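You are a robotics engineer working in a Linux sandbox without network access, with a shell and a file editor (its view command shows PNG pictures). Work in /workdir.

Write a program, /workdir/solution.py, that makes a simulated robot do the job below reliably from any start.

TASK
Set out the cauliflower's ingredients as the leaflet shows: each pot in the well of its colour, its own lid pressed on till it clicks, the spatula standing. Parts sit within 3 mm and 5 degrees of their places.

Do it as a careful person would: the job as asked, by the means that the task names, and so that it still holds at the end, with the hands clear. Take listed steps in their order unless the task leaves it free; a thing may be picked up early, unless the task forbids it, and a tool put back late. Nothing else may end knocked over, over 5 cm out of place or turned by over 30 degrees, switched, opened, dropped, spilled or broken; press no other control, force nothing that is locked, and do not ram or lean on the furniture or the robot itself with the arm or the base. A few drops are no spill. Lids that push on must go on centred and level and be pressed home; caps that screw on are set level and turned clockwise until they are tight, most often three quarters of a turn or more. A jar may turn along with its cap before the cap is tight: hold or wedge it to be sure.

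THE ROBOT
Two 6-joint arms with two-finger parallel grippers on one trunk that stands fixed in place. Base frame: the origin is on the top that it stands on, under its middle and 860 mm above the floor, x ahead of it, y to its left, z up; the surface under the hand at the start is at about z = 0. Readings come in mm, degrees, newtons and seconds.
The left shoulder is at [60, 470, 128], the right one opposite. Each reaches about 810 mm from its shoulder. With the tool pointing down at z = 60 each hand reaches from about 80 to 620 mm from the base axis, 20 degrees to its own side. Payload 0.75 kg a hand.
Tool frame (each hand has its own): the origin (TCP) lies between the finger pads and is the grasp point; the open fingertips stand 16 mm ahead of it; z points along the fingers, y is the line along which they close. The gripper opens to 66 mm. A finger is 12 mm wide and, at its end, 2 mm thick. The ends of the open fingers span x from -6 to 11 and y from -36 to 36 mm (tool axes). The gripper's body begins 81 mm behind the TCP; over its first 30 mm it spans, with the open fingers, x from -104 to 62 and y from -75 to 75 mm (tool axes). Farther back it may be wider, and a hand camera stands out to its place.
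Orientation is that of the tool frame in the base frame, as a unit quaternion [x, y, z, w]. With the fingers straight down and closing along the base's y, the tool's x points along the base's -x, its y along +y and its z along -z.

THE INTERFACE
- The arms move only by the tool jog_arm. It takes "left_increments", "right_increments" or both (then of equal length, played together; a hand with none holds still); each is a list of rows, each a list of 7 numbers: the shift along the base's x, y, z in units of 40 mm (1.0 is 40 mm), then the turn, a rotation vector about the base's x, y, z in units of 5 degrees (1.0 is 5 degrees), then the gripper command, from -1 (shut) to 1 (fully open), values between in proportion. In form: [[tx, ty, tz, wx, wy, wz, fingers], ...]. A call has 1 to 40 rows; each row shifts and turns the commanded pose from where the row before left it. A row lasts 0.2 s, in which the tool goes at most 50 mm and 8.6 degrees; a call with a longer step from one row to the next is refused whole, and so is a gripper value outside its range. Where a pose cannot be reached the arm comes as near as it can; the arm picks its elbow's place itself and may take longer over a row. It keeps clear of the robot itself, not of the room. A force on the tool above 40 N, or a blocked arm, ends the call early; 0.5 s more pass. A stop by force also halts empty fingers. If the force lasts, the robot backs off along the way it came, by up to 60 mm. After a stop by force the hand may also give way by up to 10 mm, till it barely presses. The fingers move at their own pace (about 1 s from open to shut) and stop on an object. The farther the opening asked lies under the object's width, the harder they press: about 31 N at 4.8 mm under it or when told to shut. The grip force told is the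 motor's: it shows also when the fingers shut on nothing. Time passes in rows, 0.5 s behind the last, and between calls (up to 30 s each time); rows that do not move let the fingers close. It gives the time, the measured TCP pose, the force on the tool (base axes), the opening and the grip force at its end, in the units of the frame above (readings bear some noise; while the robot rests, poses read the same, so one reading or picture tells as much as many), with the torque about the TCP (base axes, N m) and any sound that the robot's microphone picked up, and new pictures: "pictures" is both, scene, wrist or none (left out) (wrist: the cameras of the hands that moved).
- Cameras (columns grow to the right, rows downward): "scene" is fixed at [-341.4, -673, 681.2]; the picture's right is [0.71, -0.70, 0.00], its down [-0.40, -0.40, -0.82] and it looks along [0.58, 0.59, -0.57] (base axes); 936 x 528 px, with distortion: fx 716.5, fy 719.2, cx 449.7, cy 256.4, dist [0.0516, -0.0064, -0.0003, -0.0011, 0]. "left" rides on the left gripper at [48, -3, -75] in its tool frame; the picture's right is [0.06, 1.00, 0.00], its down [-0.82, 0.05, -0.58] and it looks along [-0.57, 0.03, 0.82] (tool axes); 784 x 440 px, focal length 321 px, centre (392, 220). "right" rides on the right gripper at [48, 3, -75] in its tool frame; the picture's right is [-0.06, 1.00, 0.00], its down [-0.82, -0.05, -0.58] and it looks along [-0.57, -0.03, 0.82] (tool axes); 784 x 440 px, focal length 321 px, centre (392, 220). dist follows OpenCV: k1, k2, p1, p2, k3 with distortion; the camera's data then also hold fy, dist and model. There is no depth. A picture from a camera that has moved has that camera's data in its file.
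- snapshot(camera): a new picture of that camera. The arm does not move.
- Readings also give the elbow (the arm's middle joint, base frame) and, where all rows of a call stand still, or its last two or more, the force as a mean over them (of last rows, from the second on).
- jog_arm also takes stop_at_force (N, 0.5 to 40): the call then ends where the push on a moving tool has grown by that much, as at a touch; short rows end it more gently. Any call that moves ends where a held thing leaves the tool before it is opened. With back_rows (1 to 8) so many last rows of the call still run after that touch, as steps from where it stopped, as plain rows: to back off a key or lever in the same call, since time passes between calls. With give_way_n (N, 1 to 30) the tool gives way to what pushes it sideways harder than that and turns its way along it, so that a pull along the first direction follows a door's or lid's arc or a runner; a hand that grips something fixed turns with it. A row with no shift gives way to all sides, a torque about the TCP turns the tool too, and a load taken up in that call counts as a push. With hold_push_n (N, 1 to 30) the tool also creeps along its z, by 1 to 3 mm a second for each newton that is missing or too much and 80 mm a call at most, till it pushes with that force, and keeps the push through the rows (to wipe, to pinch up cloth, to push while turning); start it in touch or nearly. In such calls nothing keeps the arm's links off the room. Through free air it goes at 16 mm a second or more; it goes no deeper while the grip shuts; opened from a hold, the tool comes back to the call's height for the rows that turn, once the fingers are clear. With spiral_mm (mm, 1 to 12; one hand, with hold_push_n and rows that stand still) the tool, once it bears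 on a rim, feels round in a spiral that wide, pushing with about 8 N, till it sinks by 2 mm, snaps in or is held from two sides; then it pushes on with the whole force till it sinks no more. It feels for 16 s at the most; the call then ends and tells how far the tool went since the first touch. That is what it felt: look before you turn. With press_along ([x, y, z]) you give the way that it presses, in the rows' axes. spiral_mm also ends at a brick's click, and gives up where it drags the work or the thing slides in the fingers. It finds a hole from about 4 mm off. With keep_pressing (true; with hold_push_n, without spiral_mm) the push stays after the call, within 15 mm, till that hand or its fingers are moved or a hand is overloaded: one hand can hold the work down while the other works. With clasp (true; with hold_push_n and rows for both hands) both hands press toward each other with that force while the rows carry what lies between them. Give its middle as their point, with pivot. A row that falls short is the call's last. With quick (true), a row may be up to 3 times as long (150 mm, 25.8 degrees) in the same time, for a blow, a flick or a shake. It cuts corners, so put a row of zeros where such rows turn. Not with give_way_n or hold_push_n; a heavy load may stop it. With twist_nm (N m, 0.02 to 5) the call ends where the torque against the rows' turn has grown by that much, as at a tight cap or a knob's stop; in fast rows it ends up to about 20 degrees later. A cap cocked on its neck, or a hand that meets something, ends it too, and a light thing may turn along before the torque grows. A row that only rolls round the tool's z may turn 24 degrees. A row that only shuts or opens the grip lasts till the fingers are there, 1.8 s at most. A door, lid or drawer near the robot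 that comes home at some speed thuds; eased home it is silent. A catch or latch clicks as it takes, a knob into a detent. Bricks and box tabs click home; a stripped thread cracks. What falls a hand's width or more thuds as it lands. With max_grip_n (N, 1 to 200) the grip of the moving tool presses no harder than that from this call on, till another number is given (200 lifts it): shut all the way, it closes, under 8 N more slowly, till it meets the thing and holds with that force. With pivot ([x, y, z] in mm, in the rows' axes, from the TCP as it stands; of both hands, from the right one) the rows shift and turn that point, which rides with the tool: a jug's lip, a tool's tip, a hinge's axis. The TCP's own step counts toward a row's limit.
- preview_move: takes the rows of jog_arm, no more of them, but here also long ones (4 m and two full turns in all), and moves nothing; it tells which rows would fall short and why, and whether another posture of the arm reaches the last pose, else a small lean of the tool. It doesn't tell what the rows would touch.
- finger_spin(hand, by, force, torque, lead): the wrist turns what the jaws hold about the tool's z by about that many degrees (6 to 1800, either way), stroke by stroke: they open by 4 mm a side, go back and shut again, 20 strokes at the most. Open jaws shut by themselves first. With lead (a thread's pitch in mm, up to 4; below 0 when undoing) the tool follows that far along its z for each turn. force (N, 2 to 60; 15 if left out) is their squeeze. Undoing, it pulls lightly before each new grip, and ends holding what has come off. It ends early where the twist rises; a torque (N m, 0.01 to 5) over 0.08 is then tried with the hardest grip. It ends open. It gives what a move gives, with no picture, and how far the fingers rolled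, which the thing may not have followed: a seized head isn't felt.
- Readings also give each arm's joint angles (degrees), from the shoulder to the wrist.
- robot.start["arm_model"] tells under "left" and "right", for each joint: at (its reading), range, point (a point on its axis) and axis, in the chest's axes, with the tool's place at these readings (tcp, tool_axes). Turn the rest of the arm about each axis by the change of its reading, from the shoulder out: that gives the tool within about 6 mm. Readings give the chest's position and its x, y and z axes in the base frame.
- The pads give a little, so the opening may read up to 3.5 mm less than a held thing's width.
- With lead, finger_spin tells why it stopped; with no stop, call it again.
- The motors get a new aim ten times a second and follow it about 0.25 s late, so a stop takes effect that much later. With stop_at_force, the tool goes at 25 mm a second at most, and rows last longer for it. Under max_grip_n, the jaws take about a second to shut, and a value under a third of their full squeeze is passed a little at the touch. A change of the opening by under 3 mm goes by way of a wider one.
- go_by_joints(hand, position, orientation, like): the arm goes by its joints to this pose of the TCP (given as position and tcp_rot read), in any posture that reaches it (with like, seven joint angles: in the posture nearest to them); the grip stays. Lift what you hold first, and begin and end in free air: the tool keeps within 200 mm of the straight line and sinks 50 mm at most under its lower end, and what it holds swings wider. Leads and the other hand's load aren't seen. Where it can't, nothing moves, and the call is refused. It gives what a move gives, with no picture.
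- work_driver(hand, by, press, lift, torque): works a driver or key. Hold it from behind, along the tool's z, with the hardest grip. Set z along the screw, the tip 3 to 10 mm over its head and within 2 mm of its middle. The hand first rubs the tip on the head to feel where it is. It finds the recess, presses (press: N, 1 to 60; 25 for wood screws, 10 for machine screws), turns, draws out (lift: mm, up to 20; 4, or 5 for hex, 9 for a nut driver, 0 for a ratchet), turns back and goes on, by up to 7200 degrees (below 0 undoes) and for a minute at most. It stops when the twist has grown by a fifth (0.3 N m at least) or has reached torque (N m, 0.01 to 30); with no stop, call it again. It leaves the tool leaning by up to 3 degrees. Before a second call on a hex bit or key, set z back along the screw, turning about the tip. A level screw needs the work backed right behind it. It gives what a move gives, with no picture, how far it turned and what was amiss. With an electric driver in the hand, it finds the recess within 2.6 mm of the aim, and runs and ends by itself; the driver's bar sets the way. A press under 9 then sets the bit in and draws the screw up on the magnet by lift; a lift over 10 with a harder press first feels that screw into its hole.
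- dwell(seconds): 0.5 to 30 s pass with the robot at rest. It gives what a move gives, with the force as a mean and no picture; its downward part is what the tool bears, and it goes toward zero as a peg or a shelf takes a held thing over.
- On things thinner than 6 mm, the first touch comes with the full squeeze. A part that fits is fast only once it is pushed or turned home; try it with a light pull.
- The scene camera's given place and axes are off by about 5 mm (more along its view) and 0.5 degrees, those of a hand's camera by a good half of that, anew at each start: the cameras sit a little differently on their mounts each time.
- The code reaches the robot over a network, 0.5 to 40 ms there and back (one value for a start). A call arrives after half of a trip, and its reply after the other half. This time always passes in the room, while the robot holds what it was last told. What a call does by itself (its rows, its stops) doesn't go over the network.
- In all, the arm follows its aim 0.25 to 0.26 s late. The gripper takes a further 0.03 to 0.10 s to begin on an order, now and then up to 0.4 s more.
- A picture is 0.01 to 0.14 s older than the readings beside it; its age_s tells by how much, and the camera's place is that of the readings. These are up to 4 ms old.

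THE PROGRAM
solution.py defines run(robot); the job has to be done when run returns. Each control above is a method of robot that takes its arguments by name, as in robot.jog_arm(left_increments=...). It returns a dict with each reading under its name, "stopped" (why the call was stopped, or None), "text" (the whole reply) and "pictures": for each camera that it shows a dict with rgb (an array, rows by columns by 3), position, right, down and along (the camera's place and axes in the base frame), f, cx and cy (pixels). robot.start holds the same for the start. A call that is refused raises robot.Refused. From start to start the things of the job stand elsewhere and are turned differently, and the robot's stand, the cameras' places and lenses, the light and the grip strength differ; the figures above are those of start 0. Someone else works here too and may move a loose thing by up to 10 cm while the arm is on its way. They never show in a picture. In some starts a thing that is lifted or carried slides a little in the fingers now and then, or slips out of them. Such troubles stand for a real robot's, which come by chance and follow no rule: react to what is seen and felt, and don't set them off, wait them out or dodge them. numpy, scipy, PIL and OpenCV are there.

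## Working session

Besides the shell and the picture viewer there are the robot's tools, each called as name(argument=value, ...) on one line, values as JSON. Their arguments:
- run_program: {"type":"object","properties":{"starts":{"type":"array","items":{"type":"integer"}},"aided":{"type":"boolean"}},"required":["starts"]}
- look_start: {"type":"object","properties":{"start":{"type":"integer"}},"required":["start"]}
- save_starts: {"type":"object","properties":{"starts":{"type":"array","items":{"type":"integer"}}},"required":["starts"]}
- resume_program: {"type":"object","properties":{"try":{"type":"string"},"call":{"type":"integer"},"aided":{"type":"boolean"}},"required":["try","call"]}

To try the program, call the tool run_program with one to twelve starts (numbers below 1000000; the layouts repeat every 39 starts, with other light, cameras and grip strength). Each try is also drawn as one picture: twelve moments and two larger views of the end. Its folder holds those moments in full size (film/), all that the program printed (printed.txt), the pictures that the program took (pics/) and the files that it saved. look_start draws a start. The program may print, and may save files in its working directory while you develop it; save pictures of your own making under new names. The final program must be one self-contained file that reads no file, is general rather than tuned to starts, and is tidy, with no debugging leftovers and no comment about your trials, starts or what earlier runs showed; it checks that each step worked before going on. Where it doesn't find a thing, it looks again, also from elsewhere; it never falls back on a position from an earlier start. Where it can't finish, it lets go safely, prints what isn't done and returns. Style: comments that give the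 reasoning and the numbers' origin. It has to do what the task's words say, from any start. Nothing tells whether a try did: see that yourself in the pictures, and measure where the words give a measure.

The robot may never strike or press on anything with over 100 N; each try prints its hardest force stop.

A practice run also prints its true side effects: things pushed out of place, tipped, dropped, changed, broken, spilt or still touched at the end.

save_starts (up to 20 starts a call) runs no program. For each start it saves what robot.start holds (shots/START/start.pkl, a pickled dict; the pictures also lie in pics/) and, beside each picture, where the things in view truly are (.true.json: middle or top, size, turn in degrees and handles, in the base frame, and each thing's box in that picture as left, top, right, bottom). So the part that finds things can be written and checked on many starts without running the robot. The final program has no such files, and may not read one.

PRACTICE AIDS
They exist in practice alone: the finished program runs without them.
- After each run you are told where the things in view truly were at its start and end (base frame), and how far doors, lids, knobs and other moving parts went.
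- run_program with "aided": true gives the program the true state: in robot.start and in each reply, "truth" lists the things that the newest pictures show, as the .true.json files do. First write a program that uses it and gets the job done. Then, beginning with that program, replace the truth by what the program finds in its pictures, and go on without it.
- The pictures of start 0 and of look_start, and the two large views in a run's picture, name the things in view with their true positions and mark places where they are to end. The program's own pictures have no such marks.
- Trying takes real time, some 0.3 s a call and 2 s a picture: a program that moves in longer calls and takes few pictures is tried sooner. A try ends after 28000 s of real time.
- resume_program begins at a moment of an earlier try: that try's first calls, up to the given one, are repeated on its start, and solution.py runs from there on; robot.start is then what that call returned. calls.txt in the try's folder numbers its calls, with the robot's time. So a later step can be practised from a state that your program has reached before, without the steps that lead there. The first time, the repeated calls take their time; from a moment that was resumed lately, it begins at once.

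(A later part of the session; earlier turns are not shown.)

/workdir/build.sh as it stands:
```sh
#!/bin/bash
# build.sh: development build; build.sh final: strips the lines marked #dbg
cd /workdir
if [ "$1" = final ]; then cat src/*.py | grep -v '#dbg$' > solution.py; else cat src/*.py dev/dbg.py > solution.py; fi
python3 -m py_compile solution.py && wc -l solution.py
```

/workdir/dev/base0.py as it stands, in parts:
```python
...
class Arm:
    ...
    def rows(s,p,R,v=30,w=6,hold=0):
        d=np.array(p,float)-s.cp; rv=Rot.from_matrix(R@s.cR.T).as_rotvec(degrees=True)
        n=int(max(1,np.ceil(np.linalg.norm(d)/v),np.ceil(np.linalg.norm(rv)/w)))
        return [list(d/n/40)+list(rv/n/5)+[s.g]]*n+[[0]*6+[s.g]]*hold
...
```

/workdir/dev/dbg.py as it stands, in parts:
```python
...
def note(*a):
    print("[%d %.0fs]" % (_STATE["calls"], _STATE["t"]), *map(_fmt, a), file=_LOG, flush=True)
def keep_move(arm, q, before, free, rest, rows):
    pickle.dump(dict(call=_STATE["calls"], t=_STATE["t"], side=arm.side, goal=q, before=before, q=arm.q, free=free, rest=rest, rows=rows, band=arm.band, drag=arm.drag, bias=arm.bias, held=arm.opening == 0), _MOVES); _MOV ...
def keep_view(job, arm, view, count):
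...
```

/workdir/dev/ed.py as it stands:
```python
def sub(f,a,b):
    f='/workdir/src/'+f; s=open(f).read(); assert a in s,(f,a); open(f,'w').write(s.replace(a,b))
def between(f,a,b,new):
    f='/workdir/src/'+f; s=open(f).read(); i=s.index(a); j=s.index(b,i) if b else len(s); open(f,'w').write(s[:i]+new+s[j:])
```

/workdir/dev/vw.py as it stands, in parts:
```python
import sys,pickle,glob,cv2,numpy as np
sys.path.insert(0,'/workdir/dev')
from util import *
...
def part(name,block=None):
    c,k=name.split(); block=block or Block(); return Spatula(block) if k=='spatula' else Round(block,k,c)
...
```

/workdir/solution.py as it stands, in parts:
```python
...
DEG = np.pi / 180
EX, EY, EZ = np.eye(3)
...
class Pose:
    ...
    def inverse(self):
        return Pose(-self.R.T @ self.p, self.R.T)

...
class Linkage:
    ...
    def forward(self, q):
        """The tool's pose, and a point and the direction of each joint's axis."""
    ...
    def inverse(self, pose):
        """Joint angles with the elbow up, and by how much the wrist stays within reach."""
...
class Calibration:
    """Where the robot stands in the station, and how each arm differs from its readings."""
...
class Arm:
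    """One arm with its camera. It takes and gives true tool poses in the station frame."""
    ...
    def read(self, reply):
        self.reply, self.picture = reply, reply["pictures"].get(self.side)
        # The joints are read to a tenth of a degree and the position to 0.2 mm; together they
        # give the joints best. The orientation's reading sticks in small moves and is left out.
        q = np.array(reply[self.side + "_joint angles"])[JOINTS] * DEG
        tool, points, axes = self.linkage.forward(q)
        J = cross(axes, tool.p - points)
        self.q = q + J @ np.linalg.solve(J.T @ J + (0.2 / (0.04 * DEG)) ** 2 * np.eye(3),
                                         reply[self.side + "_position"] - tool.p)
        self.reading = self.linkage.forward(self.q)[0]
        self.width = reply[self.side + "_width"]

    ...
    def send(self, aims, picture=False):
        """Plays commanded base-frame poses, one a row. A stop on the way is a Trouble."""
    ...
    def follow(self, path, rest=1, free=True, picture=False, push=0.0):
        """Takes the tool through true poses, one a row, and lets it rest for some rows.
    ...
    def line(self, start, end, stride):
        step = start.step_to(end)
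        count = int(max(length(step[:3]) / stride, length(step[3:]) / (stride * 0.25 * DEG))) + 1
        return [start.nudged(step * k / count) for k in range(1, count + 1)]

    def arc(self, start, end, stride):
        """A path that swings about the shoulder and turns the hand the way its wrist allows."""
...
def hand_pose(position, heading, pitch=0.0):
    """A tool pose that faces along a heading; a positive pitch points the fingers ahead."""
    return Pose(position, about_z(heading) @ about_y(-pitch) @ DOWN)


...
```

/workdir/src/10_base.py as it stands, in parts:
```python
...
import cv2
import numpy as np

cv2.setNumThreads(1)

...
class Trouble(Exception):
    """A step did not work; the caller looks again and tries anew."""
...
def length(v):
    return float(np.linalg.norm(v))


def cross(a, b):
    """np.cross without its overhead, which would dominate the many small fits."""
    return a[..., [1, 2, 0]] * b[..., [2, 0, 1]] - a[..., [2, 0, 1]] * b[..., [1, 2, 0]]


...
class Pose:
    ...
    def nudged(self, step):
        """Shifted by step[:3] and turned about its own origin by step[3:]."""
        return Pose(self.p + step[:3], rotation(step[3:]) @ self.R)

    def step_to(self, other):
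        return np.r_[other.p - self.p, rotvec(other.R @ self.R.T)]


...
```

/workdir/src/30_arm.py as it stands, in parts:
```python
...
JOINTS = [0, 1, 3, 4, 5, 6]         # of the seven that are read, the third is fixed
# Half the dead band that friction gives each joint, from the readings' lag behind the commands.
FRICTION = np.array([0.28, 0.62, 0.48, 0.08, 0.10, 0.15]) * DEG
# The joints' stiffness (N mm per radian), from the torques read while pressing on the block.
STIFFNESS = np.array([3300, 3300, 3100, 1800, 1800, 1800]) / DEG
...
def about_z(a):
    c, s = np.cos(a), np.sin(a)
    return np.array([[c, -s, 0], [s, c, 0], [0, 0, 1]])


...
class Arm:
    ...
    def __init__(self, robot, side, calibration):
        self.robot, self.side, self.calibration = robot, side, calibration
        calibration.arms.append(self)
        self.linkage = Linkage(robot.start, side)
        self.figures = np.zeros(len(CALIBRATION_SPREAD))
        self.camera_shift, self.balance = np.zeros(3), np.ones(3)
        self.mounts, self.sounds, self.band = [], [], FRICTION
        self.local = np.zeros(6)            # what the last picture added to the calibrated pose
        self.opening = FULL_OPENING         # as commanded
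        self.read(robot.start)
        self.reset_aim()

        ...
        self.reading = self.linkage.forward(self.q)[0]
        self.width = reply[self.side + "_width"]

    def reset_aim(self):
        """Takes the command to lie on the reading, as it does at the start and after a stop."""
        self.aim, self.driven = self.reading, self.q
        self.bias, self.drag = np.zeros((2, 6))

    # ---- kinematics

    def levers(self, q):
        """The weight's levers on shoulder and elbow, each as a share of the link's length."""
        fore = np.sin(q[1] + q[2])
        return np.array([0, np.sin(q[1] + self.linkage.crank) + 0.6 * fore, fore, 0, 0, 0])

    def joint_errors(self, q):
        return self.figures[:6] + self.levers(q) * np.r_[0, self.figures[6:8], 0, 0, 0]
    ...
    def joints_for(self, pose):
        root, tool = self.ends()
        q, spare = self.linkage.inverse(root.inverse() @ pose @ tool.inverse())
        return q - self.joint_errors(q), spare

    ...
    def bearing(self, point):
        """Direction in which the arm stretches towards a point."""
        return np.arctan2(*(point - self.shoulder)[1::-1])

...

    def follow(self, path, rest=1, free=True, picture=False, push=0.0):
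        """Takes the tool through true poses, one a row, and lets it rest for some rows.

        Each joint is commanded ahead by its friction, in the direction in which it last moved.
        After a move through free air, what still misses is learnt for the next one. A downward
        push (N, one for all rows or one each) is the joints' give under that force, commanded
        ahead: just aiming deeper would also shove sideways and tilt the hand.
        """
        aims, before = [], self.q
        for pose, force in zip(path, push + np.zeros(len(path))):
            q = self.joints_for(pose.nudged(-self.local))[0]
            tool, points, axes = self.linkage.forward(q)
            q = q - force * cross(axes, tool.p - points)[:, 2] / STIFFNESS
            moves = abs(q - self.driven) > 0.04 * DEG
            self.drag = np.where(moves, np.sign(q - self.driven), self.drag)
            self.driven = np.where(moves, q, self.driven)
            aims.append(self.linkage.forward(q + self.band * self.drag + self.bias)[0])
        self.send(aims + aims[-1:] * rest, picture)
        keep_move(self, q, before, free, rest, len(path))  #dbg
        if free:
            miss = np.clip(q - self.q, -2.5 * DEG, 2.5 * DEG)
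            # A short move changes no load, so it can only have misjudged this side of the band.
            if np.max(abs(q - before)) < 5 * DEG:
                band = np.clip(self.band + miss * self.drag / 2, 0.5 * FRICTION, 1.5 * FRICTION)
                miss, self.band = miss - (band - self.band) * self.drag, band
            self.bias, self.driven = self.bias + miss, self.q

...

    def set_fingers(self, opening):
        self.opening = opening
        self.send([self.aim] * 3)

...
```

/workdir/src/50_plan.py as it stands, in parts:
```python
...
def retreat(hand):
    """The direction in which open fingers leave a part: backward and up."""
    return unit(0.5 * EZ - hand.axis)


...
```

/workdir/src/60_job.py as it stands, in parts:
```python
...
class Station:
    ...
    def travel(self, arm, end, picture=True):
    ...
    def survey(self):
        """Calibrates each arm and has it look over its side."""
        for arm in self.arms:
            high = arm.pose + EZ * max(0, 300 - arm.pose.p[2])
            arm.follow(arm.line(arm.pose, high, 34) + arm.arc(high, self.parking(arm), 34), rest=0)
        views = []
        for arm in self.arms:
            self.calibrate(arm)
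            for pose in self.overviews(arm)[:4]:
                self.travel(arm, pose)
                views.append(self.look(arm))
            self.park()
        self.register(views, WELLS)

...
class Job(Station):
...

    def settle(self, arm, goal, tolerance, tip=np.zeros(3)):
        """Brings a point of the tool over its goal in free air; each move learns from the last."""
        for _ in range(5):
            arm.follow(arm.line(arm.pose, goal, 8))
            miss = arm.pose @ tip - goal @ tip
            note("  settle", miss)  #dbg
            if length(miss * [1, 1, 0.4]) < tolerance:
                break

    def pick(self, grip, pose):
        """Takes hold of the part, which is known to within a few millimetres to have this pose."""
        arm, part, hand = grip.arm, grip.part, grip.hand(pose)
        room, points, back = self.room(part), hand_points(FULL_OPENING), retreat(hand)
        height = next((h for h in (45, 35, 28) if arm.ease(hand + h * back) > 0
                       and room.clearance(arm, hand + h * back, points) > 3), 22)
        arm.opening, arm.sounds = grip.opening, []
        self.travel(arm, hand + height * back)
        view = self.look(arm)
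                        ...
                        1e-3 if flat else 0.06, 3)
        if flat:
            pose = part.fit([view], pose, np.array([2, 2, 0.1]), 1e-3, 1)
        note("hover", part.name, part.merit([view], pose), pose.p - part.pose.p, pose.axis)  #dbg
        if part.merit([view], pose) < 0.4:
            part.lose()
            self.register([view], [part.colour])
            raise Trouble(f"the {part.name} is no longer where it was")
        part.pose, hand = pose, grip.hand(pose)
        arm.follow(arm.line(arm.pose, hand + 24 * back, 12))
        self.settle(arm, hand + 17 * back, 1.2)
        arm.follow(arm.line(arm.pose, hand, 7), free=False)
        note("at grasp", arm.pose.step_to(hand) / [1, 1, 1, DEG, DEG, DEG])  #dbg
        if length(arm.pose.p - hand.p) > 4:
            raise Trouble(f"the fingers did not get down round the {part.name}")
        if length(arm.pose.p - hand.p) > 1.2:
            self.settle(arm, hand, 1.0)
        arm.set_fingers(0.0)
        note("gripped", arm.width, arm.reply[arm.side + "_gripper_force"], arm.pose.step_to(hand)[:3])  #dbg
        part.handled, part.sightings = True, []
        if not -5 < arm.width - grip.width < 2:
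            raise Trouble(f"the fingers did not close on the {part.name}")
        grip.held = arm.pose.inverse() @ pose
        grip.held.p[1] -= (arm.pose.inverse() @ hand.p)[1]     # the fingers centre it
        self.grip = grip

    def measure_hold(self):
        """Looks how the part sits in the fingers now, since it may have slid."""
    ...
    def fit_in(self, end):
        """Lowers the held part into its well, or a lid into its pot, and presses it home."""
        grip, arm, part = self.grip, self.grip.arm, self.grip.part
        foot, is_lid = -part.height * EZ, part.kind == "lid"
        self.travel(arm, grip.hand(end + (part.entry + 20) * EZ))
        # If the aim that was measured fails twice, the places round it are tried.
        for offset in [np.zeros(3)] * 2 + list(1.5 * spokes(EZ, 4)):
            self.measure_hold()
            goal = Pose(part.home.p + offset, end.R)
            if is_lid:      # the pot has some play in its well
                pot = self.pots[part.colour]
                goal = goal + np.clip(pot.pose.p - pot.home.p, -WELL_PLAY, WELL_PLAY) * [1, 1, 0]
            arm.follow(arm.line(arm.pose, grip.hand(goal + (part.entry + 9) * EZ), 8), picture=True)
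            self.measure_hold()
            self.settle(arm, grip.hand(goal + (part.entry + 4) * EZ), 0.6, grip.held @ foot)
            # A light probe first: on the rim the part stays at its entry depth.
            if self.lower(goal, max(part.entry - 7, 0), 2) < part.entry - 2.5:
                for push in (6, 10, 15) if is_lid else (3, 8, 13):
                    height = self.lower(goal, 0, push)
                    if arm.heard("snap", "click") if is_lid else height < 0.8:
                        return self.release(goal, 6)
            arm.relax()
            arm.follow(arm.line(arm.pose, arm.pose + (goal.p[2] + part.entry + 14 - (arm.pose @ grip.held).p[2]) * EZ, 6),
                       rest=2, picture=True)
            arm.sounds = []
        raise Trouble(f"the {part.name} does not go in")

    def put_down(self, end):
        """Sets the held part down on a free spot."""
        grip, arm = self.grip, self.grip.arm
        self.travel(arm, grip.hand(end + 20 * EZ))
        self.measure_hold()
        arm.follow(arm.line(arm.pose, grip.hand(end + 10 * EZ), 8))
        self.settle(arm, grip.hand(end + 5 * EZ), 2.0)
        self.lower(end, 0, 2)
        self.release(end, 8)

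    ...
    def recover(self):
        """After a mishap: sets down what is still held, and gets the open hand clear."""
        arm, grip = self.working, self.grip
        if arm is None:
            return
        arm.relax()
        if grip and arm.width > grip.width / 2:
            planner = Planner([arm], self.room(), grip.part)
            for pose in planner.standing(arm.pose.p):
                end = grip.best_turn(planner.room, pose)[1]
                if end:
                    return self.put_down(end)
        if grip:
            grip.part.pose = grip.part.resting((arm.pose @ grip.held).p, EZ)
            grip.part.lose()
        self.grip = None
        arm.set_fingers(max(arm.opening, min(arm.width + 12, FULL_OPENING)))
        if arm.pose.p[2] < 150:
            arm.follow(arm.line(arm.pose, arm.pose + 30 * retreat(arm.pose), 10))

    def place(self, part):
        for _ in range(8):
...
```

run_program(starts=[9], aided=true)

```text
start 9: the program ran to its end; ended at 122 s after 111 calls; force stops 0; side effects: none; picture: runs/011_start9/film.png
truly, at the start (base frame, mm): orange parmesan pot middle [466.0, 282.0, 27.0], turned 104.0 degrees; yellow butter pot middle [292.0, 268.0, 32.0], turned -139.0 degrees; teal oil pot middle [221.0, 200.0, 32.0], turned 106.0 degrees; purple garlic pot middle [419.0, 348.0, 32.0], turned -4.0 degrees; blue salt pot middle [465.0, 70.0, 27.0], turned 78.0 degrees; red pepper pot middle [471.0, 192.0, 24.0], turned -87.0 degrees; green herbs pot middle [143.0, 214.0, 20.0], turned 51.0 degrees; pink mini spatula middle [405.0, -370.0, 75.0], turned -90.0 degrees; orange parmesan lid middle [458.0, -93.0, 17.0], turned -1.0 degrees; yellow butter lid middle [488.0, -336.0, 8.0], turned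 57.0 degrees; teal oil lid middle [196.0, -391.0, 20.0], turned -115.0 degrees; purple garlic lid middle [155.0, -198.0, 8.0], turned 170.0 degrees; blue salt lid middle [461.0, -228.0, 15.0], turned 19.0 degrees; red pepper lid middle [315.0, -329.0, 20.0], turned -109.0 degrees; green herbs lid middle [464.0, -409.0, 11.0], turned 32.0 degrees; walnut prep block middle [320.0, 0.0, 30.0], turned -90.0 degrees
truly, at the end (base frame, mm): orange parmesan pot middle [466.0, 282.0, 27.0], turned 104.0 degrees; yellow butter pot middle [292.0, 268.0, 32.0], turned -139.0 degrees; teal oil pot middle [221.0, 200.0, 32.0], turned 106.0 degrees; purple garlic pot middle [419.0, 348.0, 32.0], turned -4.0 degrees; blue salt pot middle [465.0, 70.0, 27.0], turned 78.0 degrees; red pepper pot middle [471.0, 192.0, 24.0], turned -87.0 degrees; green herbs pot middle [143.0, 214.0, 20.0], turned 51.0 degrees; pink mini spatula middle [405.0, -370.0, 75.0], turned -90.0 degrees; orange parmesan lid middle [458.0, -93.0, 17.0], turned -1.0 degrees; yellow butter lid middle [488.0, -336.0, 8.0], turned 57.0 degrees; teal oil lid middle [196.0, -391.0, 20.0], turned -115.0 degrees; purple garlic lid middle [155.0, -198.0, 8.0], turned 170.0 degrees; blue salt lid middle [461.0, -228.0, 15.0], turned 19.0 degrees; red pepper lid middle [315.0, -329.0, 20.0], turned -109.0 degrees; green herbs lid middle [464.0, -409.0, 11.0], turned 32.0 degrees; walnut prep block middle [320.0, 0.0, 30.0], turned -90.0 degrees
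```

```bash
cd /workdir && cat runs/011_start9/out.txt | sed 's/\[ */[/g; s/  */ /g; s/-0.00/0/g; s/ 0.00/ 0/g' | cut -c1-120
```

```text
q [60.23 21.86 70.96 -2.19 71.19 8.20] lag [0.60 0.75 -1.37 -1.39 -0.16 0.85]
1 0.30 r1 dq [0 0.58 -0.58 0 0.38 0] lag [0.61 0.47 -0.79 -1.39 -0.54 0.85]
1 0.30 r1 dq [0.01 0.27 -0.06 0 -0.26 0] lag [0.60 0.50 -0.72 -1.39 -0.28 0.85]
1 0.30 r1 dq [0.00 0.30 -0.01 0 -0.21 0] lag [0.60 0.50 -0.72 -1.39 -0.07 0.85]
1 0.30 r1 dq [-0.01 0.59 -0.19 -0.10 0.41 0] lag [0.61 0.21 -0.52 -1.29 -0.49 0.85]
1 0.30 r1 dq [0.00 0.08 -0.05 -0.10 -0.33 0] lag [0.60 0.42 -0.48 -1.19 -0.16 0.85]
1 0.30 r1 dq [0 0.40 0 0.10 0.10 0] lag [0.60 0.33 -0.47 -1.29 -0.25 0.85]
1 -0.30 r1 dq [0.05 0 0.02 -0.22 0.02 0] lag [0.55 0.03 -0.49 -1.07 -0.27 0.85]
1 -0.30 r1 dq [0.00 0.01 0.01 0 0.10 0] lag [0.55 -0.28 -0.50 -1.07 -0.37 0.85]
1 -0.30 r1 dq [0.00 0 -0.01 0 -0.11 0] lag [0.55 -0.57 -0.49 -1.07 -0.27 0.85]
1 -0.30 r1 dq [0.00 -0.05 0.02 0 0.29 0] lag [0.55 -0.82 -0.51 -1.07 -0.56 0.85]
1 -0.30 r1 dq [-0.01 -0.15 -0.03 0.20 -0.21 0] lag [0.56 -0.97 -0.48 -1.27 -0.35 0.85]
1 -0.30 r1 dq [0.02 -0.32 -0.01 -0.09 0.10 0] lag [0.54 -0.96 -0.47 -1.17 -0.46 0.85]
1 -0.30 r1 dq [0.01 -0.47 0.04 0.11 -0.08 0] lag [0.52 -0.79 -0.50 -1.28 -0.37 0.85]
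1 -0.30 r1 dq [0.01 -0.01 -0.08 -0.10 0.12 0] lag [0.52 -1.08 -0.42 -1.18 -0.49 0.85]
1 2.00 r1 dq [-0.01 0.10 0.06 0 -0.53 0] lag [0.52 0.82 -0.48 -1.18 0.04 0.85]
1 -2.00 r1 dq [-0.01 0.03 -0.29 0 0.80 0] lag [0.54 -1.21 -0.20 -1.18 -0.75 0.85]
1 2.00 r5 dq [-0.01 0.26 0.18 0.10 -0.40 0] lag [0.54 0.53 -0.37 -1.27 -0.35 0.85]
1 -2.00 r5 dq [0.02 -0.45 -0.06 -0.09 0.01 0] lag [0.52 -1.01 -0.31 -1.18 -0.37 0.85]
2 0.30 r1 dq [0 -0.01 -0.01 0 0.09 0] lag [0.52 -1.01 0 -1.18 -0.46 0.85]
2 0.30 r1 dq [0.02 -0.21 0.40 0.11 -0.09 0] lag [0.50 -0.80 -0.10 -1.29 -0.37 0.85]
2 0.30 r1 dq [-0.01 -0.03 0.37 0 -0.21 0] lag [0.51 -0.77 -0.17 -1.28 -0.16 0.85]
2 0.30 r1 dq [0.01 0 -0.01 -0.10 0.29 0] lag [0.50 -0.77 0.14 -1.19 -0.45 0.85]
2 0.30 r1 dq [-0.02 -0.04 0.46 -0.01 -0.28 0] lag [0.53 -0.72 -0.02 -1.18 -0.17 0.85]
2 0.30 r1 dq [0.01 -0.01 0.20 -0.09 0.10 0] lag [0.51 -0.72 0.09 -1.08 -0.27 0.85]
2 -0.30 r1 dq [0.01 -0.01 -0.01 0 0.30 0] lag [0.50 -0.71 -0.21 -1.09 -0.57 0.85]
2 -0.30 r1 dq [0.00 0.01 -0.19 0 0.31 0] lag [0.50 -0.71 -0.32 -1.09 -0.87 0.85]
2 -0.30 r1 dq [0.01 -0.03 -0.22 0.20 -0.10 0.10] lag [0.49 -0.68 -0.40 -1.29 -0.77 0.75]
2 -0.30 r1 dq [0.00 -0.02 -0.42 -0.10 0.09 -0.10] lag [0.49 -0.66 -0.28 -1.19 -0.86 0.85]
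2 -0.30 r1 dq [0.02 0.03 -0.28 -0.09 0 0] lag [0.47 -0.69 -0.30 -1.10 -0.86 0.85]
2 -0.30 r1 dq [0.03 -0.03 -0.11 0.17 -0.30 0.10] lag [0.44 -0.66 -0.48 -1.27 -0.56 0.75]
2 -0.30 r1 dq [0.01 0.02 -0.09 -0.10 0 0] lag [0.44 -0.68 -0.69 -1.18 -0.56 0.75]
2 -0.30 r1 dq [-0.04 -0.05 -0.47 -0.01 0.10 0] lag [0.47 -0.63 -0.52 -1.16 -0.66 0.75]
2 2.00 r1 dq [0.02 -0.04 1.65 0.01 -0.32 0] lag [0.46 -0.58 -0.17 -1.17 -0.35 0.75]
2 -2.00 r1 dq [0.00 0.02 -1.44 0 0.14 0] lag [0.46 -0.61 -0.73 -1.17 -0.49 0.75]
2 2.00 r5 dq [0 -0.03 1.28 -0.10 -0.30 0] lag [0.46 -0.58 -0.02 -1.07 -0.19 0.75]
2 -2.00 r5 dq [0.01 0.01 -1.85 0.20 0.75 0] lag [0.45 -0.59 -0.17 -1.27 -0.94 0.75]
0 0.30 r1 dq [0.00 -0.03 0.02 0 -0.76 0] lag [0.75 -0.56 -0.19 -1.27 -0.17 0.75]
0 0.30 r1 dq [0.32 -0.04 0.12 0.01 -0.01 0] lag [0.73 -0.52 -0.31 -1.28 -0.16 0.75]
0 0.30 r1 dq [0.33 -0.01 -0.03 -0.09 0.48 0] lag [0.70 -0.51 -0.28 -1.19 -0.64 0.75]
0 0.30 r1 dq [0.26 0.02 -0.04 -0.01 -0.26 0] lag [0.73 -0.53 -0.24 -1.18 -0.38 0.75]
0 0.30 r1 dq [0.34 0 -0.04 0.01 -0.23 0] lag [0.70 -0.53 -0.20 -1.19 -0.15 0.75]
0 0.30 r1 dq [0.15 -0.03 0.09 0.18 0.01 0] lag [0.85 -0.50 -0.29 -1.37 -0.16 0.75]
0 -0.30 r1 dq [0.01 -0.01 0 0.10 0.01 -0.20] lag [0.54 -0.49 -0.29 -1.47 -0.16 0.95]
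0 -0.30 r1 dq [0.02 0.01 -0.08 -0.09 0.51 -0.10] lag [0.23 -0.50 -0.21 -1.38 -0.68 1.05]
0 -0.30 r1 dq [-0.30 0 0.01 0 0 0] lag [0.23 -0.50 -0.22 -1.38 -0.68 1.05]
0 -0.30 r1 dq [-0.28 -0.02 -0.02 0.01 -0.21 0] lag [0.21 -0.48 -0.20 -1.38 -0.47 1.05]
0 -0.30 r1 dq [-0.36 -0.01 0 0.08 0 -0.20] lag [0.27 -0.47 -0.19 -1.46 -0.47 1.25]
0 -0.30 r1 dq [-0.27 -0.03 0.02 -0.09 -0.01 0] lag [0.24 -0.44 -0.21 -1.37 -0.46 1.25]
0 -0.30 r1 dq [-0.05 -0.03 0.07 -0.18 -0.11 0.30] lag [-0.01 -0.41 -0.28 -1.19 -0.34 0.95]
0 -0.30 r1 dq [-0.42 -0.01 0.02 0.09 0.12 0] lag [0.11 -0.40 -0.30 -1.28 -0.46 0.95]
0 2.00 r1 dq [1.54 0.05 -0.06 -0.02 0.01 0] lag [0.57 -0.45 -0.23 -1.26 -0.47 0.95]
0 -2.00 r1 dq [-1.71 -0.04 0.06 0 -0.22 -0.10] lag [0.28 -0.40 -0.29 -1.26 -0.25 1.05]
0 2.00 r5 dq [1.75 0.01 0 -0.08 0.10 0.20] lag [0.53 -0.41 -0.30 -1.18 -0.36 0.85]
0 -2.00 r5 dq [-1.59 -0.03 -0.01 0 0 -0.10] lag [0.12 -0.38 -0.28 -1.18 -0.35 0.95]
4 0.20 r1 dq [-0.03 -0.01 0 0.09 0.01 0] lag [0.15 -0.37 -0.28 -1.27 -0.16 0.95]
4 0.20 r1 dq [0 0.01 0.02 -0.20 0.21 0] lag [0.15 -0.38 -0.30 -1.07 -0.17 0.95]
4 0.20 r1 dq [0 -0.01 0 0 0.01 0.10] lag [0.16 -0.37 -0.30 -1.07 0.02 0.85]
4 0.20 r1 dq [0 -0.05 0 0 0.87 0] lag [0.16 -0.32 -0.30 -1.07 -0.65 0.85]
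4 0.20 r1 dq [-0.01 -0.01 -0.01 0 0 0] lag [0.17 -0.31 -0.29 -1.06 -0.45 0.85]
4 0.20 r1 dq [-0.03 -0.01 0.01 0.03 -0.08 0] lag [0.19 -0.30 -0.30 -1.09 -0.17 0.85]
4 -0.20 r1 dq [0 0 0.01 0 0.01 0] lag [0.20 -0.30 -0.31 -1.09 -0.37 0.85]
4 -0.20 r1 dq [-0.01 0 0 0 0 0] lag [0.20 -0.30 -0.31 -1.09 -0.57 0.85]
4 -0.20 r1 dq [0.01 0.01 -0.02 0 -0.22 0] lag [0.19 -0.31 -0.29 -1.09 -0.55 0.85]
4 -0.20 r1 dq [-0.01 0 -0.01 0 0 0] lag [0.20 -0.30 -0.28 -1.09 -0.75 0.85]
4 -0.20 r1 dq [-0.01 -0.01 -0.01 -0.01 -0.20 0] lag [0.21 -0.29 -0.28 -1.08 -0.75 0.85]
4 -0.20 r1 dq [-0.01 0.02 -0.07 0 -0.09 -0.10] lag [0.22 -0.31 -0.20 -1.08 -0.86 0.95]
4 -0.20 r1 dq [0.00 0.02 0 0.10 -0.41 0] lag [0.22 -0.33 -0.20 -1.18 -0.65 0.95]
4 -0.20 r1 dq [-0.01 -0.01 0.01 0 -0.59 0] lag [0.23 -0.31 -0.21 -1.18 -0.27 0.95]
4 2.00 r1 dq [0 -0.01 0.08 0 1.99 0] lag [0.23 -0.30 -0.29 -1.18 -0.25 0.95]
4 -2.00 r1 dq [-0.01 0 0 0.10 -1.60 0] lag [0.24 -0.30 -0.29 -1.28 -0.65 0.95]
4 2.00 r5 dq [-0.03 0.01 0.11 0.09 1.60 -0.10] lag [0.26 -0.31 -0.40 -1.37 -0.26 1.05]
4 -2.00 r5 dq [-0.01 -0.03 -0.20 -0.10 -1.59 0.10] lag [0.27 -0.28 -0.19 -1.26 -0.67 0.95]
5 0.20 r1 dq [0.02 0 -0.01 -0.09 0 0] lag [0.26 -0.28 -0.19 -1.17 -0.66 1.15]
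5 0.20 r1 dq [-0.01 -0.01 -0.01 0.09 0 0] lag [0.27 -0.27 -0.18 -1.26 -0.66 1.35]
5 0.20 r1 dq [-0.04 0.02 -0.06 0.02 0.02 0] lag [0.31 -0.29 -0.12 -1.29 -0.68 1.55]
5 0.20 r1 dq [0.00 0 -0.01 0 -0.01 0.70] lag [0.30 -0.29 -0.11 -1.29 -0.67 1.05]
5 0.20 r1 dq [0.00 0 0 0 0 0] lag [0.30 -0.29 -0.11 -1.29 -0.67 1.25]
5 0.20 r1 dq [-0.01 0 0 0 0 0] lag [0.31 -0.29 -0.10 -1.29 -0.67 1.45]
5 -0.20 r1 dq [0.00 0 0 0 0 0] lag [0.31 -0.29 -0.10 -1.29 -0.67 1.25]
5 -0.20 r1 dq [0.00 -0.01 0 0 0 0] lag [0.31 -0.29 -0.10 -1.29 -0.67 1.05]
5 -0.20 r1 dq [-0.01 0 0 0 0 0] lag [0.32 -0.29 -0.10 -1.28 -0.67 0.85]
5 -0.20 r1 dq [-0.01 0.01 0.01 0 0 0] lag [0.33 -0.29 -0.10 -1.28 -0.67 0.65]
5 -0.20 r1 dq [0.00 0 0 0 0 -0.30] lag [0.33 -0.29 -0.10 -1.28 -0.67 0.75]
5 -0.20 r1 dq [-0.01 0 0 0 0 0] lag [0.33 -0.29 -0.10 -1.28 -0.67 0.55]
5 -0.20 r1 dq [0.00 -0.01 0 0 0 -0.10] lag [0.33 -0.29 -0.10 -1.28 -0.67 0.45]
5 -0.20 r1 dq [0.00 -0.01 0 0 0 -0.30] lag [0.33 -0.28 -0.09 -1.28 -0.67 0.55]
5 2.00 r1 dq [0.01 0 0 -0.10 -0.20 1.30] lag [0.32 -0.28 -0.09 -1.18 -0.46 1.25]
5 -2.00 r1 dq [0 0 -0.02 0 0.19 -1.30] lag [0.32 -0.29 -0.08 -1.18 -0.65 0.55]
5 2.00 r5 dq [-0.01 -0.01 0.02 0.20 -0.18 1.20] lag [0.33 -0.28 -0.10 -1.38 -0.47 1.35]
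5 -2.00 r5 dq [0.00 0.01 -0.02 0 0.08 -1.40] lag [0.33 -0.29 -0.07 -1.38 -0.55 0.75]
3 0.20 r1 dq [0.00 0 0 0 0 0] lag [0.33 -0.29 -0.07 -1.18 -0.55 0.75]
3 0.20 r1 dq [-0.01 0 -0.01 0.19 -0.11 0] lag [0.35 -0.28 -0.06 -1.17 -0.44 0.75]
3 0.20 r1 dq [0.00 0 0 0 0 0] lag [0.35 -0.28 -0.06 -0.97 -0.44 0.75]
3 0.20 r1 dq [0 0.01 0.02 0 -0.09 0] lag [0.35 -0.29 -0.08 -0.77 -0.35 0.75]
3 0.20 r1 dq [0.01 -0.01 0.18 0.40 -0.01 0] lag [0.34 -0.27 -0.27 -0.97 -0.35 0.75]
3 0.20 r1 dq [0.02 0 0 0.11 0.01 0] lag [0.33 -0.27 -0.27 -0.88 -0.35 0.75]
3 -0.20 r1 dq [-0.03 0 0.03 0.09 -0.08 0] lag [0.35 -0.27 -0.30 -1.17 -0.28 0.75]
3 -0.20 r1 dq [0.02 0 -0.02 -0.09 0.28 0] lag [0.33 -0.27 -0.28 -1.28 -0.56 0.75]
3 -0.20 r1 dq [0 0 -0.08 0 0.12 0] lag [0.34 -0.27 -0.20 -1.48 -0.67 0.75]
3 -0.20 r1 dq [-0.02 -0.04 0.03 -0.21 -0.21 0] lag [0.35 -0.23 -0.22 -1.47 -0.47 0.75]
3 -0.20 r1 dq [0.00 0 0 0 0 0] lag [0.35 -0.23 -0.22 -1.67 -0.47 0.75]
3 -0.20 r1 dq [0.02 0.01 -0.01 -0.79 -0.02 0] lag [0.34 -0.24 -0.21 -1.08 -0.45 0.75]
3 -0.20 r1 dq [0.00 -0.01 0 0 0 0] lag [0.34 -0.23 -0.21 -1.28 -0.45 0.75]
3 -0.20 r1 dq [0.00 0 0 0 0 0] lag [0.34 -0.23 -0.21 -1.48 -0.45 0.75]
3 2.00 r1 dq [-0.01 0 0.01 1.60 0.01 0] lag [0.35 -0.23 -0.21 -1.07 -0.46 0.75]
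3 -2.00 r1 dq [0.01 0 0 -1.80 0.20 0] lag [0.34 -0.23 -0.21 -1.28 -0.66 0.75]
3 2.00 r5 dq [0.00 -0.02 0 1.70 -0.19 0] lag [0.34 -0.21 -0.21 -0.98 -0.47 0.75]
3 -2.00 r5 dq [-0.02 0.01 -0.02 -1.51 0.08 0] lag [0.36 -0.22 -0.20 -1.47 -0.55 0.75]
```

```bash
cd /workdir
cat > dev/e5.py <<'EOF'

def run(robot):
    from scipy.spatial.transform import Rotation
    np.set_printoptions(formatter={'float':lambda x:'%5.2f'%x}, linewidth=200)
    cal=Calibration(); arms=[Arm(robot,s,cal) for s in ('left','right')]; f=open('out.txt','w')
    def absolute(arm,pose):
        r=robot.go_by_joints(hand=arm.side,position=pose.p.tolist(),orientation=Rotation.from_matrix(pose.R).as_quat().tolist(),like=list(arm.reply[arm.side+'_joint angles']))
        arm.read(r); arm.aim=pose; return r
    for arm in arms:
        sh=arm.linkage.shoulder
        high = arm.pose + EZ * max(0, 300 - arm.pose.p[2])
        arm.follow(arm.line(arm.pose, high, 34)+arm.arc(high,hand_pose([280,.9*sh[1],330],0),34))
    arm,pose=arms[1],hand_pose([330,-20,190],.9,.3)
    arm.follow(arm.arc(arm.pose,pose,34),rest=3)
    t=arm.reply['time']; r=absolute(arm,arm.reading+10*EZ); print(r['time']-t,r['text'][:200].replace('\n','|'),file=f)
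    c=arm.linkage.inverse(arm.aim)[0]
    print('q',arm.q/DEG,'lag',(c-arm.q)/DEG,file=f)
    def go(j,d,roll):
        nonlocal c
        c=c+np.eye(6)[j]*d*DEG+np.eye(6)[5]*(roll or 0)*DEG; p=arm.linkage.forward(c)[0]
        absolute(arm,p) if roll is None else arm.send([p,p])
        return (c-arm.q)/DEG
    for roll in (0,2,5,None):
        for j in (0,1,2):
            for s in (1,-1):
                go(j,1.5*s,roll and roll*s)
                L=np.array([go(j,.3*s,roll and roll*s) for k in range(6)])
                print('roll',roll,'j',j,s,'lag',L.mean(0),'sd',L.std(0),'own',L[:,j],'pitch',L[:,4],file=f,flush=True)
EOF
cat src/*.py dev/e5.py | grep -v '#dbg$' > solution.py
```

```text
(no output)
```

run_program(starts=[9], aided=true)

```text
start 9: the program ran to its end; ended at 161 s after 172 calls; force stops 0; side effects: none; picture: runs/012_start9/film.png
truly, at the start (base frame, mm): orange parmesan pot middle [466.0, 282.0, 27.0], turned 104.0 degrees; yellow butter pot middle [292.0, 268.0, 32.0], turned -139.0 degrees; teal oil pot middle [221.0, 200.0, 32.0], turned 106.0 degrees; purple garlic pot middle [419.0, 348.0, 32.0], turned -4.0 degrees; blue salt pot middle [465.0, 70.0, 27.0], turned 78.0 degrees; red pepper pot middle [471.0, 192.0, 24.0], turned -87.0 degrees; green herbs pot middle [143.0, 214.0, 20.0], turned 51.0 degrees; pink mini spatula middle [405.0, -370.0, 75.0], turned -90.0 degrees; orange parmesan lid middle [458.0, -93.0, 17.0], turned -1.0 degrees; yellow butter lid middle [488.0, -336.0, 8.0], turned 57.0 degrees; teal oil lid middle [196.0, -391.0, 20.0], turned -115.0 degrees; purple garlic lid middle [155.0, -198.0, 8.0], turned 170.0 degrees; blue salt lid middle [461.0, -228.0, 15.0], turned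 19.0 degrees; red pepper lid middle [315.0, -329.0, 20.0], turned -109.0 degrees; green herbs lid middle [464.0, -409.0, 11.0], turned 32.0 degrees; walnut prep block middle [320.0, 0.0, 30.0], turned -90.0 degrees
truly, at the end (base frame, mm): orange parmesan pot middle [466.0, 282.0, 27.0], turned 104.0 degrees; yellow butter pot middle [292.0, 268.0, 32.0], turned -139.0 degrees; teal oil pot middle [221.0, 200.0, 32.0], turned 106.0 degrees; purple garlic pot middle [419.0, 348.0, 32.0], turned -4.0 degrees; blue salt pot middle [465.0, 70.0, 27.0], turned 78.0 degrees; red pepper pot middle [471.0, 192.0, 24.0], turned -87.0 degrees; green herbs pot middle [143.0, 214.0, 20.0], turned 51.0 degrees; pink mini spatula middle [405.0, -370.0, 75.0], turned -90.0 degrees; orange parmesan lid middle [458.0, -93.0, 17.0], turned -1.0 degrees; yellow butter lid middle [488.0, -336.0, 8.0], turned 57.0 degrees; teal oil lid middle [196.0, -391.0, 20.0], turned -115.0 degrees; purple garlic lid middle [155.0, -198.0, 8.0], turned 170.0 degrees; blue salt lid middle [461.0, -228.0, 15.0], turned 19.0 degrees; red pepper lid middle [315.0, -329.0, 20.0], turned -109.0 degrees; green herbs lid middle [464.0, -409.0, 11.0], turned 32.0 degrees; walnut prep block middle [320.0, 0.0, 30.0], turned -90.0 degrees
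```

```bash
cd /workdir && cat runs/012_start9/out.txt | cut -c1-200; tail -3 runs/012_start9/calls.txt
```

```text
0.6999999999999993 time: 12.2|left_position: [280.4, 422.8, 334.7]|left_tcp_rot: [-0.002, 1.0, -0.008, -0.001]|left_force: [1.3, -0.5, 1.2]|left_wrist_torque: [0.02, -0.01, 0.04]|left_width: 66.0|left
q [60.08 22.43 69.81 -2.31 73.20  7.90] lag [ 0.01 -0.42 -1.04  0.03  0.08 -0.08]
roll 0 j 0 1 lag [ 0.31 -0.82 -0.39  0.07 -0.15 -0.08] sd [ 0.06  0.03  0.03  0.13  0.09  0.00] own [ 0.29  0.34  0.29  0.25  0.43  0.28] pitch [-0.22 -0.22 -0.01 -0.21 -0.21 -0.02]
roll 0 j 0 -1 lag [-0.29 -0.82 -0.48  0.01 -0.18  0.14] sd [ 0.05  0.02  0.03  0.07  0.18  0.04] own [-0.28 -0.27 -0.21 -0.31 -0.39 -0.29] pitch [-0.32 -0.42 -0.01 -0.29 -0.11  0.09]
roll 0 j 1 1 lag [-0.23 -0.42 -0.52  0.01 -0.05  0.14] sd [ 0.02  0.13  0.01  0.11  0.12  0.09] own [-0.57 -0.43 -0.21 -0.30 -0.50 -0.53] pitch [-0.12 -0.11  0.18 -0.02 -0.02 -0.21]
roll 0 j 1 -1 lag [-0.13 -2.00 -0.23 -0.02 -0.39  0.22] sd [ 0.02  0.14  0.02  0.07  0.19  0.00] own [-1.87 -2.17 -1.82 -1.89 -2.17 -2.07] pitch [-0.10 -0.45 -0.31 -0.33 -0.73 -0.43]
roll 0 j 2 1 lag [-0.10 -1.74 -0.32 -0.03  0.07  0.22] sd [ 0.01  0.08  0.13  0.05  0.23  0.00] own [-0.40 -0.11 -0.39 -0.32 -0.49 -0.21] pitch [ 0.38 -0.10  0.29  0.08  0.09 -0.31]
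roll 0 j 2 -1 lag [-0.05 -1.58 -0.86 -0.06 -0.29  0.22] sd [ 0.01  0.02  0.13  0.05  0.21  0.00] own [-1.01 -0.68 -0.92 -0.89 -0.98 -0.68] pitch [-0.21 -0.50 -0.42  0.09 -0.19 -0.50]
roll 2 j 0 1 lag [ 0.43 -1.53 -0.47 -0.05 -0.30  0.50] sd [ 0.07  0.02  0.04  0.08  0.13  0.20] own [ 0.49  0.47  0.48  0.47  0.29  0.40] pitch [-0.43 -0.40 -0.41 -0.33 -0.12 -0.12]
roll 2 j 0 -1 lag [-0.25 -1.41 -0.53 -0.02 -0.04 -0.25] sd [ 0.06  0.04  0.04  0.05  0.12  0.14] own [-0.21 -0.23 -0.29 -0.31 -0.16 -0.33] pitch [-0.11 -0.10 -0.11 -0.00  0.20 -0.12]
roll 2 j 1 1 lag [-0.12 -0.48 -0.52  0.04 -0.17  0.45] sd [ 0.04  0.12  0.01  0.11  0.10  0.18] own [-0.50 -0.67 -0.42 -0.29 -0.42 -0.58] pitch [-0.11 -0.34 -0.11 -0.03 -0.22 -0.23]
roll 2 j 1 -1 lag [-0.09 -1.89 -0.53  0.06 -0.03 -0.23] sd [ 0.01  0.21  0.08  0.04  0.19  0.15] own [-2.00 -1.88 -2.00 -2.16 -1.78 -1.50] pitch [-0.21  0.10 -0.12 -0.31  0.19  0.18]
roll 2 j 2 1 lag [-0.03 -1.44 -0.28  0.03 -0.02  0.49] sd [ 0.01  0.03  0.23  0.04  0.19  0.11] own [-0.39 -0.30 -0.13  0.06 -0.23 -0.69] pitch [ 0.20 -0.23 -0.11 -0.12 -0.12  0.30]
roll 2 j 2 -1 lag [-0.02 -1.36 -1.11 -0.03 -0.08 -0.06] sd [ 0.01  0.03  0.10  0.05  0.08  0.12] own [-1.12 -0.91 -1.10 -1.12 -1.20 -1.20] pitch [-0.12 -0.22 -0.13 -0.03  0.01  0.00]
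roll 5 j 0 1 lag [ 0.37 -1.31 -0.76  0.03 -0.17  0.44] sd [ 0.09  0.01  0.04  0.11  0.10  0.19] own [ 0.29  0.28  0.50  0.48  0.37  0.29] pitch [-0.01 -0.31 -0.23 -0.12 -0.22 -0.12]
roll 5 j 0 -1 lag [-0.19 -1.22 -0.72 -0.03 -0.14 -0.15] sd [ 0.08  0.03  0.02  0.09  0.15  0.16] own [-0.10 -0.18 -0.23 -0.09 -0.19 -0.32] pitch [-0.13  0.07 -0.02 -0.12 -0.42 -0.20]
roll 5 j 1 1 lag [-0.09 -0.51 -0.57  0.07 -0.16  0.40] sd [ 0.01  0.10  0.06  0.07  0.09  0.12] own [-0.39 -0.43 -0.49 -0.58 -0.70 -0.48] pitch [-0.03 -0.13 -0.31 -0.20 -0.20 -0.11]
roll 5 j 1 -1 lag [-0.06 -1.90 -0.47  0.03 -0.24 -0.23] sd [ 0.01  0.09  0.04  0.08  0.20  0.20] own [-1.96 -1.87 -1.91 -1.90 -2.01 -1.73] pitch [-0.12 -0.01 -0.51 -0.41 -0.40 -0.02]
roll 5 j 2 1 lag [ 0.00 -1.65 -0.09  0.02 -0.16  0.47] sd [ 0.02  0.03  0.15  0.08  0.10  0.13] own [ 0.17 -0.10 -0.21 -0.32 -0.03 -0.05] pitch [-0.33 -0.11 -0.13 -0.01 -0.12 -0.24]
roll 5 j 2 -1 lag [ 0.05 -1.56 -0.80  0.06 -0.12 -0.16] sd [ 0.02  0.03  0.18  0.04  0.19  0.18] own [-0.92 -0.80 -1.02 -0.52 -0.63 -0.92] pitch [-0.03 -0.22 -0.02 -0.33 -0.32  0.19]
roll None j 0 1 lag [ 0.32 -1.52 -0.75  0.01 -0.20 -0.06] sd [ 0.08  0.01  0.05  0.10  0.12  0.04] own [ 0.35  0.29  0.35  0.15  0.41  0.35] pitch [-0.02 -0.21 -0.42 -0.21 -0.21 -0.11]
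roll None j 0 -1 lag [-0.27 -1.42 -0.73 -0.08  0.02  0.09] sd [ 0.03  0.02  0.01  0.01  0.08  0.05] own [-0.31 -0.23 -0.29 -0.29 -0.25 -0.23] pitch [-0.04 -0.03 -0.02 -0.01  0.07  0.18]
roll None j 1 1 lag [-0.17 -0.41 -0.70 -0.04 -0.03  0.04] sd [ 0.03  0.14  0.02  0.05  0.21  0.04] own [-0.59 -0.32 -0.57 -0.28 -0.47 -0.22] pitch [-0.31  0.09 -0.30 -0.01  0.08  0.29]
roll None j 1 -1 lag [-0.14 -1.90 -0.63 -0.09 -0.22  0.12] sd [ 0.01  0.13  0.03  0.00  0.18  0.00] own [-1.73 -2.00 -1.76 -1.86 -2.09 -1.97] pitch [ 0.01 -0.35 -0.04 -0.13 -0.51 -0.32]
roll None j 2 1 lag [-0.11 -1.58 -0.32 -0.01  0.11  0.12] sd [ 0.01  0.03  0.10  0.05  0.10  0.00] own [-0.31 -0.31 -0.19 -0.42 -0.48 -0.21] pitch [-0.01  0.09  0.10  0.18  0.29  0.00]
roll None j 2 -1 lag [-0.10 -1.51 -0.79 -0.01 -0.35  0.12] sd [ 0.01  0.01  0.12  0.05  0.09  0.00] own [-0.73 -1.02 -0.75 -0.63 -0.84 -0.79] pitch [-0.32 -0.21 -0.34 -0.43 -0.32 -0.50]
170 159.3 s go_by_joints
171 160.1 s go_by_joints
172 160.8 s go_by_joints
```

```bash
cd /workdir
python3 - <<'EOF'
import sys; sys.path.insert(0,'/workdir/dev')
from ed import *
sub('10_base.py','import numpy as np\n','import numpy as np\nfrom scipy.spatial.transform import Rotation\n')
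between('30_arm.py',"# Half the dead band","# The joints' stiffness",'''# From the readings' lag behind the commands: a joint's sag per unit of its weight's lever, and
# half the dead band that friction gives it, without and per unit of that lever.
SAG = np.array([0, 1.04, 0.57, 0, 0, 0]) * DEG
FRICTION = np.array([[0.3, 0.1, 0.15, 0.15, 0.15, 0.33], [0, 0.56, 0.2, 0, 0, 0]]) * DEG
''')
sub('30_arm.py','''        self.mounts, self.sounds, self.band = [], [], FRICTION
''','''        self.mounts, self.sounds = [], []
        self.trim = np.zeros((2, 6))        # learnt lag of each joint, going backward and forward
''')
between('30_arm.py','    def reset_aim(self):','    # ---- kinematics','''    def reset_aim(self):
        """Takes the command to lie on the reading, as it roughly does at first and after a stop."""
        self.aim, self.driven, self.drag = self.reading, self.q, np.zeros(6)

    def anchor(self):
        """Makes the command exactly known by giving it outright; for free air only."""
        self.reset_aim()
        self.aim = self.aim_for(self.q)
        self.read(self.robot.go_by_joints(hand=self.side, position=self.aim.p.tolist(),
                                          orientation=Rotation.from_matrix(self.aim.R).as_quat().tolist(),
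                                          like=list(self.reply[self.side + "_joint angles"])))

''')
between('30_arm.py','    def follow(self, path','    def set_fingers','''    def aim_for(self, q):
        """The command that holds the joints at q, each leading by its friction where it drags."""
        levers = self.levers(q)
        lead = self.drag * (FRICTION[0] + FRICTION[1] * abs(levers)) - SAG * levers
        trim = (self.trim[0] * (1 - self.drag) + self.trim[1] * (1 + self.drag)) / 2
        return self.linkage.forward(q + lead + trim)[0]

    def follow(self, path, rest=1, free=True, picture=False, push=0.0):
        """Takes the tool through true poses, one a row, and lets it rest for some rows.

        After a move through free air, a share of what still misses is learnt for the next one;
        not all of it, since each joint comes to rest at random by some 0.12 degrees. A downward
        push (N, one for all rows or one each) is the joints' give under that force, commanded
        ahead: just aiming deeper would also shove sideways and tilt the hand.
        """
        aims, run = [], np.zeros(6)     # how far each joint has gone since it last turned back
        before = self.q  #dbg
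        for pose, force in zip(path, push + np.zeros(len(path))):
            q = self.joints_for(pose.nudged(-self.local))[0]
            tool, points, axes = self.linkage.forward(q)
            q = q - force * cross(axes, tool.p - points)[:, 2] / STIFFNESS
            step = q - self.driven
            onward = step * self.drag > 0
            moves = onward | (abs(step) > 0.12 * DEG)
            run = np.where(moves, run * onward + abs(step), run)
            self.drag = np.where(moves, np.sign(step), self.drag)
            self.driven = np.where(moves, q, self.driven)
            aims.append(self.aim_for(q))
        self.send(aims + aims[-1:] * rest, picture)
        keep_move(self, q, before, free, rest, len(path), run)  #dbg
        if free and rest:
            learnt = np.clip(q - self.q, -DEG, DEG) * [0.5, 0.5, 0.5, 0.2, 0.2, 0.2] * (run > 0.3 * DEG)
            self.trim += learnt * (0.7 + 0.3 * np.outer([-1, 1], self.drag))
            self.driven = self.q

    def relax(self):
        """Takes the command back to where the tool is, so that it pushes on nothing."""
        self.drag, self.driven = np.zeros(6), self.q
        self.send([self.aim_for(self.q)] * 2)

''')
between('60_job.py','    def settle(self','    def pick(','''    def settle(self, arm, goal, tolerance, tip=np.zeros(3)):
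        """Brings a point of the tool to its goal in free air, within a tolerance sideways.

        It comes down at a slant, so that every big joint ends sliding the same way each time.
        """
        slant = about_z(arm.bearing(goal.p)) @ np.array([2, 4.5, 8])
        for _ in range(3):
            arm.follow(arm.line(arm.pose, goal + slant, 10) + [goal + slant * share for share in (1, 0.5, 0)])
            miss = arm.pose @ tip - goal @ tip
            note("  settle", about_z(-arm.bearing(goal.p)) @ miss)  #dbg
            if length(miss * [1, 1, 0.4]) < tolerance:
                break

''')
between('60_job.py','        arm.follow(arm.line(arm.pose, hand + 24 * back, 12))','        arm.set_fingers(0.0)','''        self.settle(arm, hand + 19 * back, 1.8)
        for again in (False, True):
            arm.follow(arm.line(arm.pose, hand, 7), free=False)
            miss = arm.pose.p - hand.p
            note("at grasp", about_z(-arm.bearing(hand.p)) @ miss, arm.pose.step_to(hand)[3:] / DEG)  #dbg
            if length(miss) > 5:
                raise Trouble(f"the fingers did not get down round the {part.name}")
            if length(miss) < 2 or again:
                break
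            hand = hand + -0.7 * miss
            arm.follow(arm.line(arm.pose, hand + 12 * back, 7), rest=0)
''')
sub('60_job.py',"(arm.pose.inverse() @ hand.p)[1] ","(arm.pose.inverse() @ aimed)[1] ")
sub('60_job.py',"        part.pose, hand = pose, grip.hand(pose)\n","        part.pose, hand = pose, grip.hand(pose)\n        aimed = hand.p\n")
sub('60_job.py','''            arm.follow(arm.line(arm.pose, grip.hand(goal + (part.entry + 9) * EZ), 8), picture=True)
            self.measure_hold()
            self.settle(arm, grip.hand(goal + (part.entry + 4) * EZ), 0.6, grip.held @ foot)''','''            self.settle(arm, grip.hand(goal + (part.entry + 4) * EZ), 0.9, grip.held @ foot)''')
sub('60_job.py','''        self.travel(arm, grip.hand(end + (part.entry + 20) * EZ))''','''        self.travel(arm, grip.hand(end + (part.entry + 16) * EZ))''')
sub('60_job.py','''        arm.follow(arm.line(arm.pose, grip.hand(end + 10 * EZ), 8))
''','')
sub('60_job.py','''        for arm in self.arms:
            high = arm.pose''','''        for arm in self.arms:
            arm.anchor()
            high = arm.pose''')
sub('60_job.py','''        if grip and arm.width > grip.width / 2:
''','''        if grip and arm.width > grip.width / 2:
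            arm.follow(arm.line(arm.pose, arm.pose + 25 * EZ, 8))
            arm.anchor()
''')
sub('60_job.py','''            arm.follow(arm.line(arm.pose, arm.pose + 30 * retreat(arm.pose), 10))

    def place''','''            arm.follow(arm.line(arm.pose, arm.pose + 40 * retreat(arm.pose), 10), free=False)
        arm.anchor()

    def place''')
sub('60_job.py',"arm.follow(arm.line(arm.pose, arm.pose + 25 * EZ, 8))","arm.follow(arm.line(arm.pose, arm.pose + 25 * EZ, 8), free=False)")
s=open('/workdir/dev/dbg.py').read()
s=s.replace("rest, rows):","rest, rows, run):").replace("band=arm.band, drag=arm.drag, bias=arm.bias,","run=run, drag=arm.drag, trim=arm.trim.copy(), cmd=arm.linkage.inverse(arm.aim)[0], levers=arm.levers(q),")
open('/workdir/dev/dbg.py','w').write(s)
EOF
./build.sh
```

```text
1772 solution.py
```

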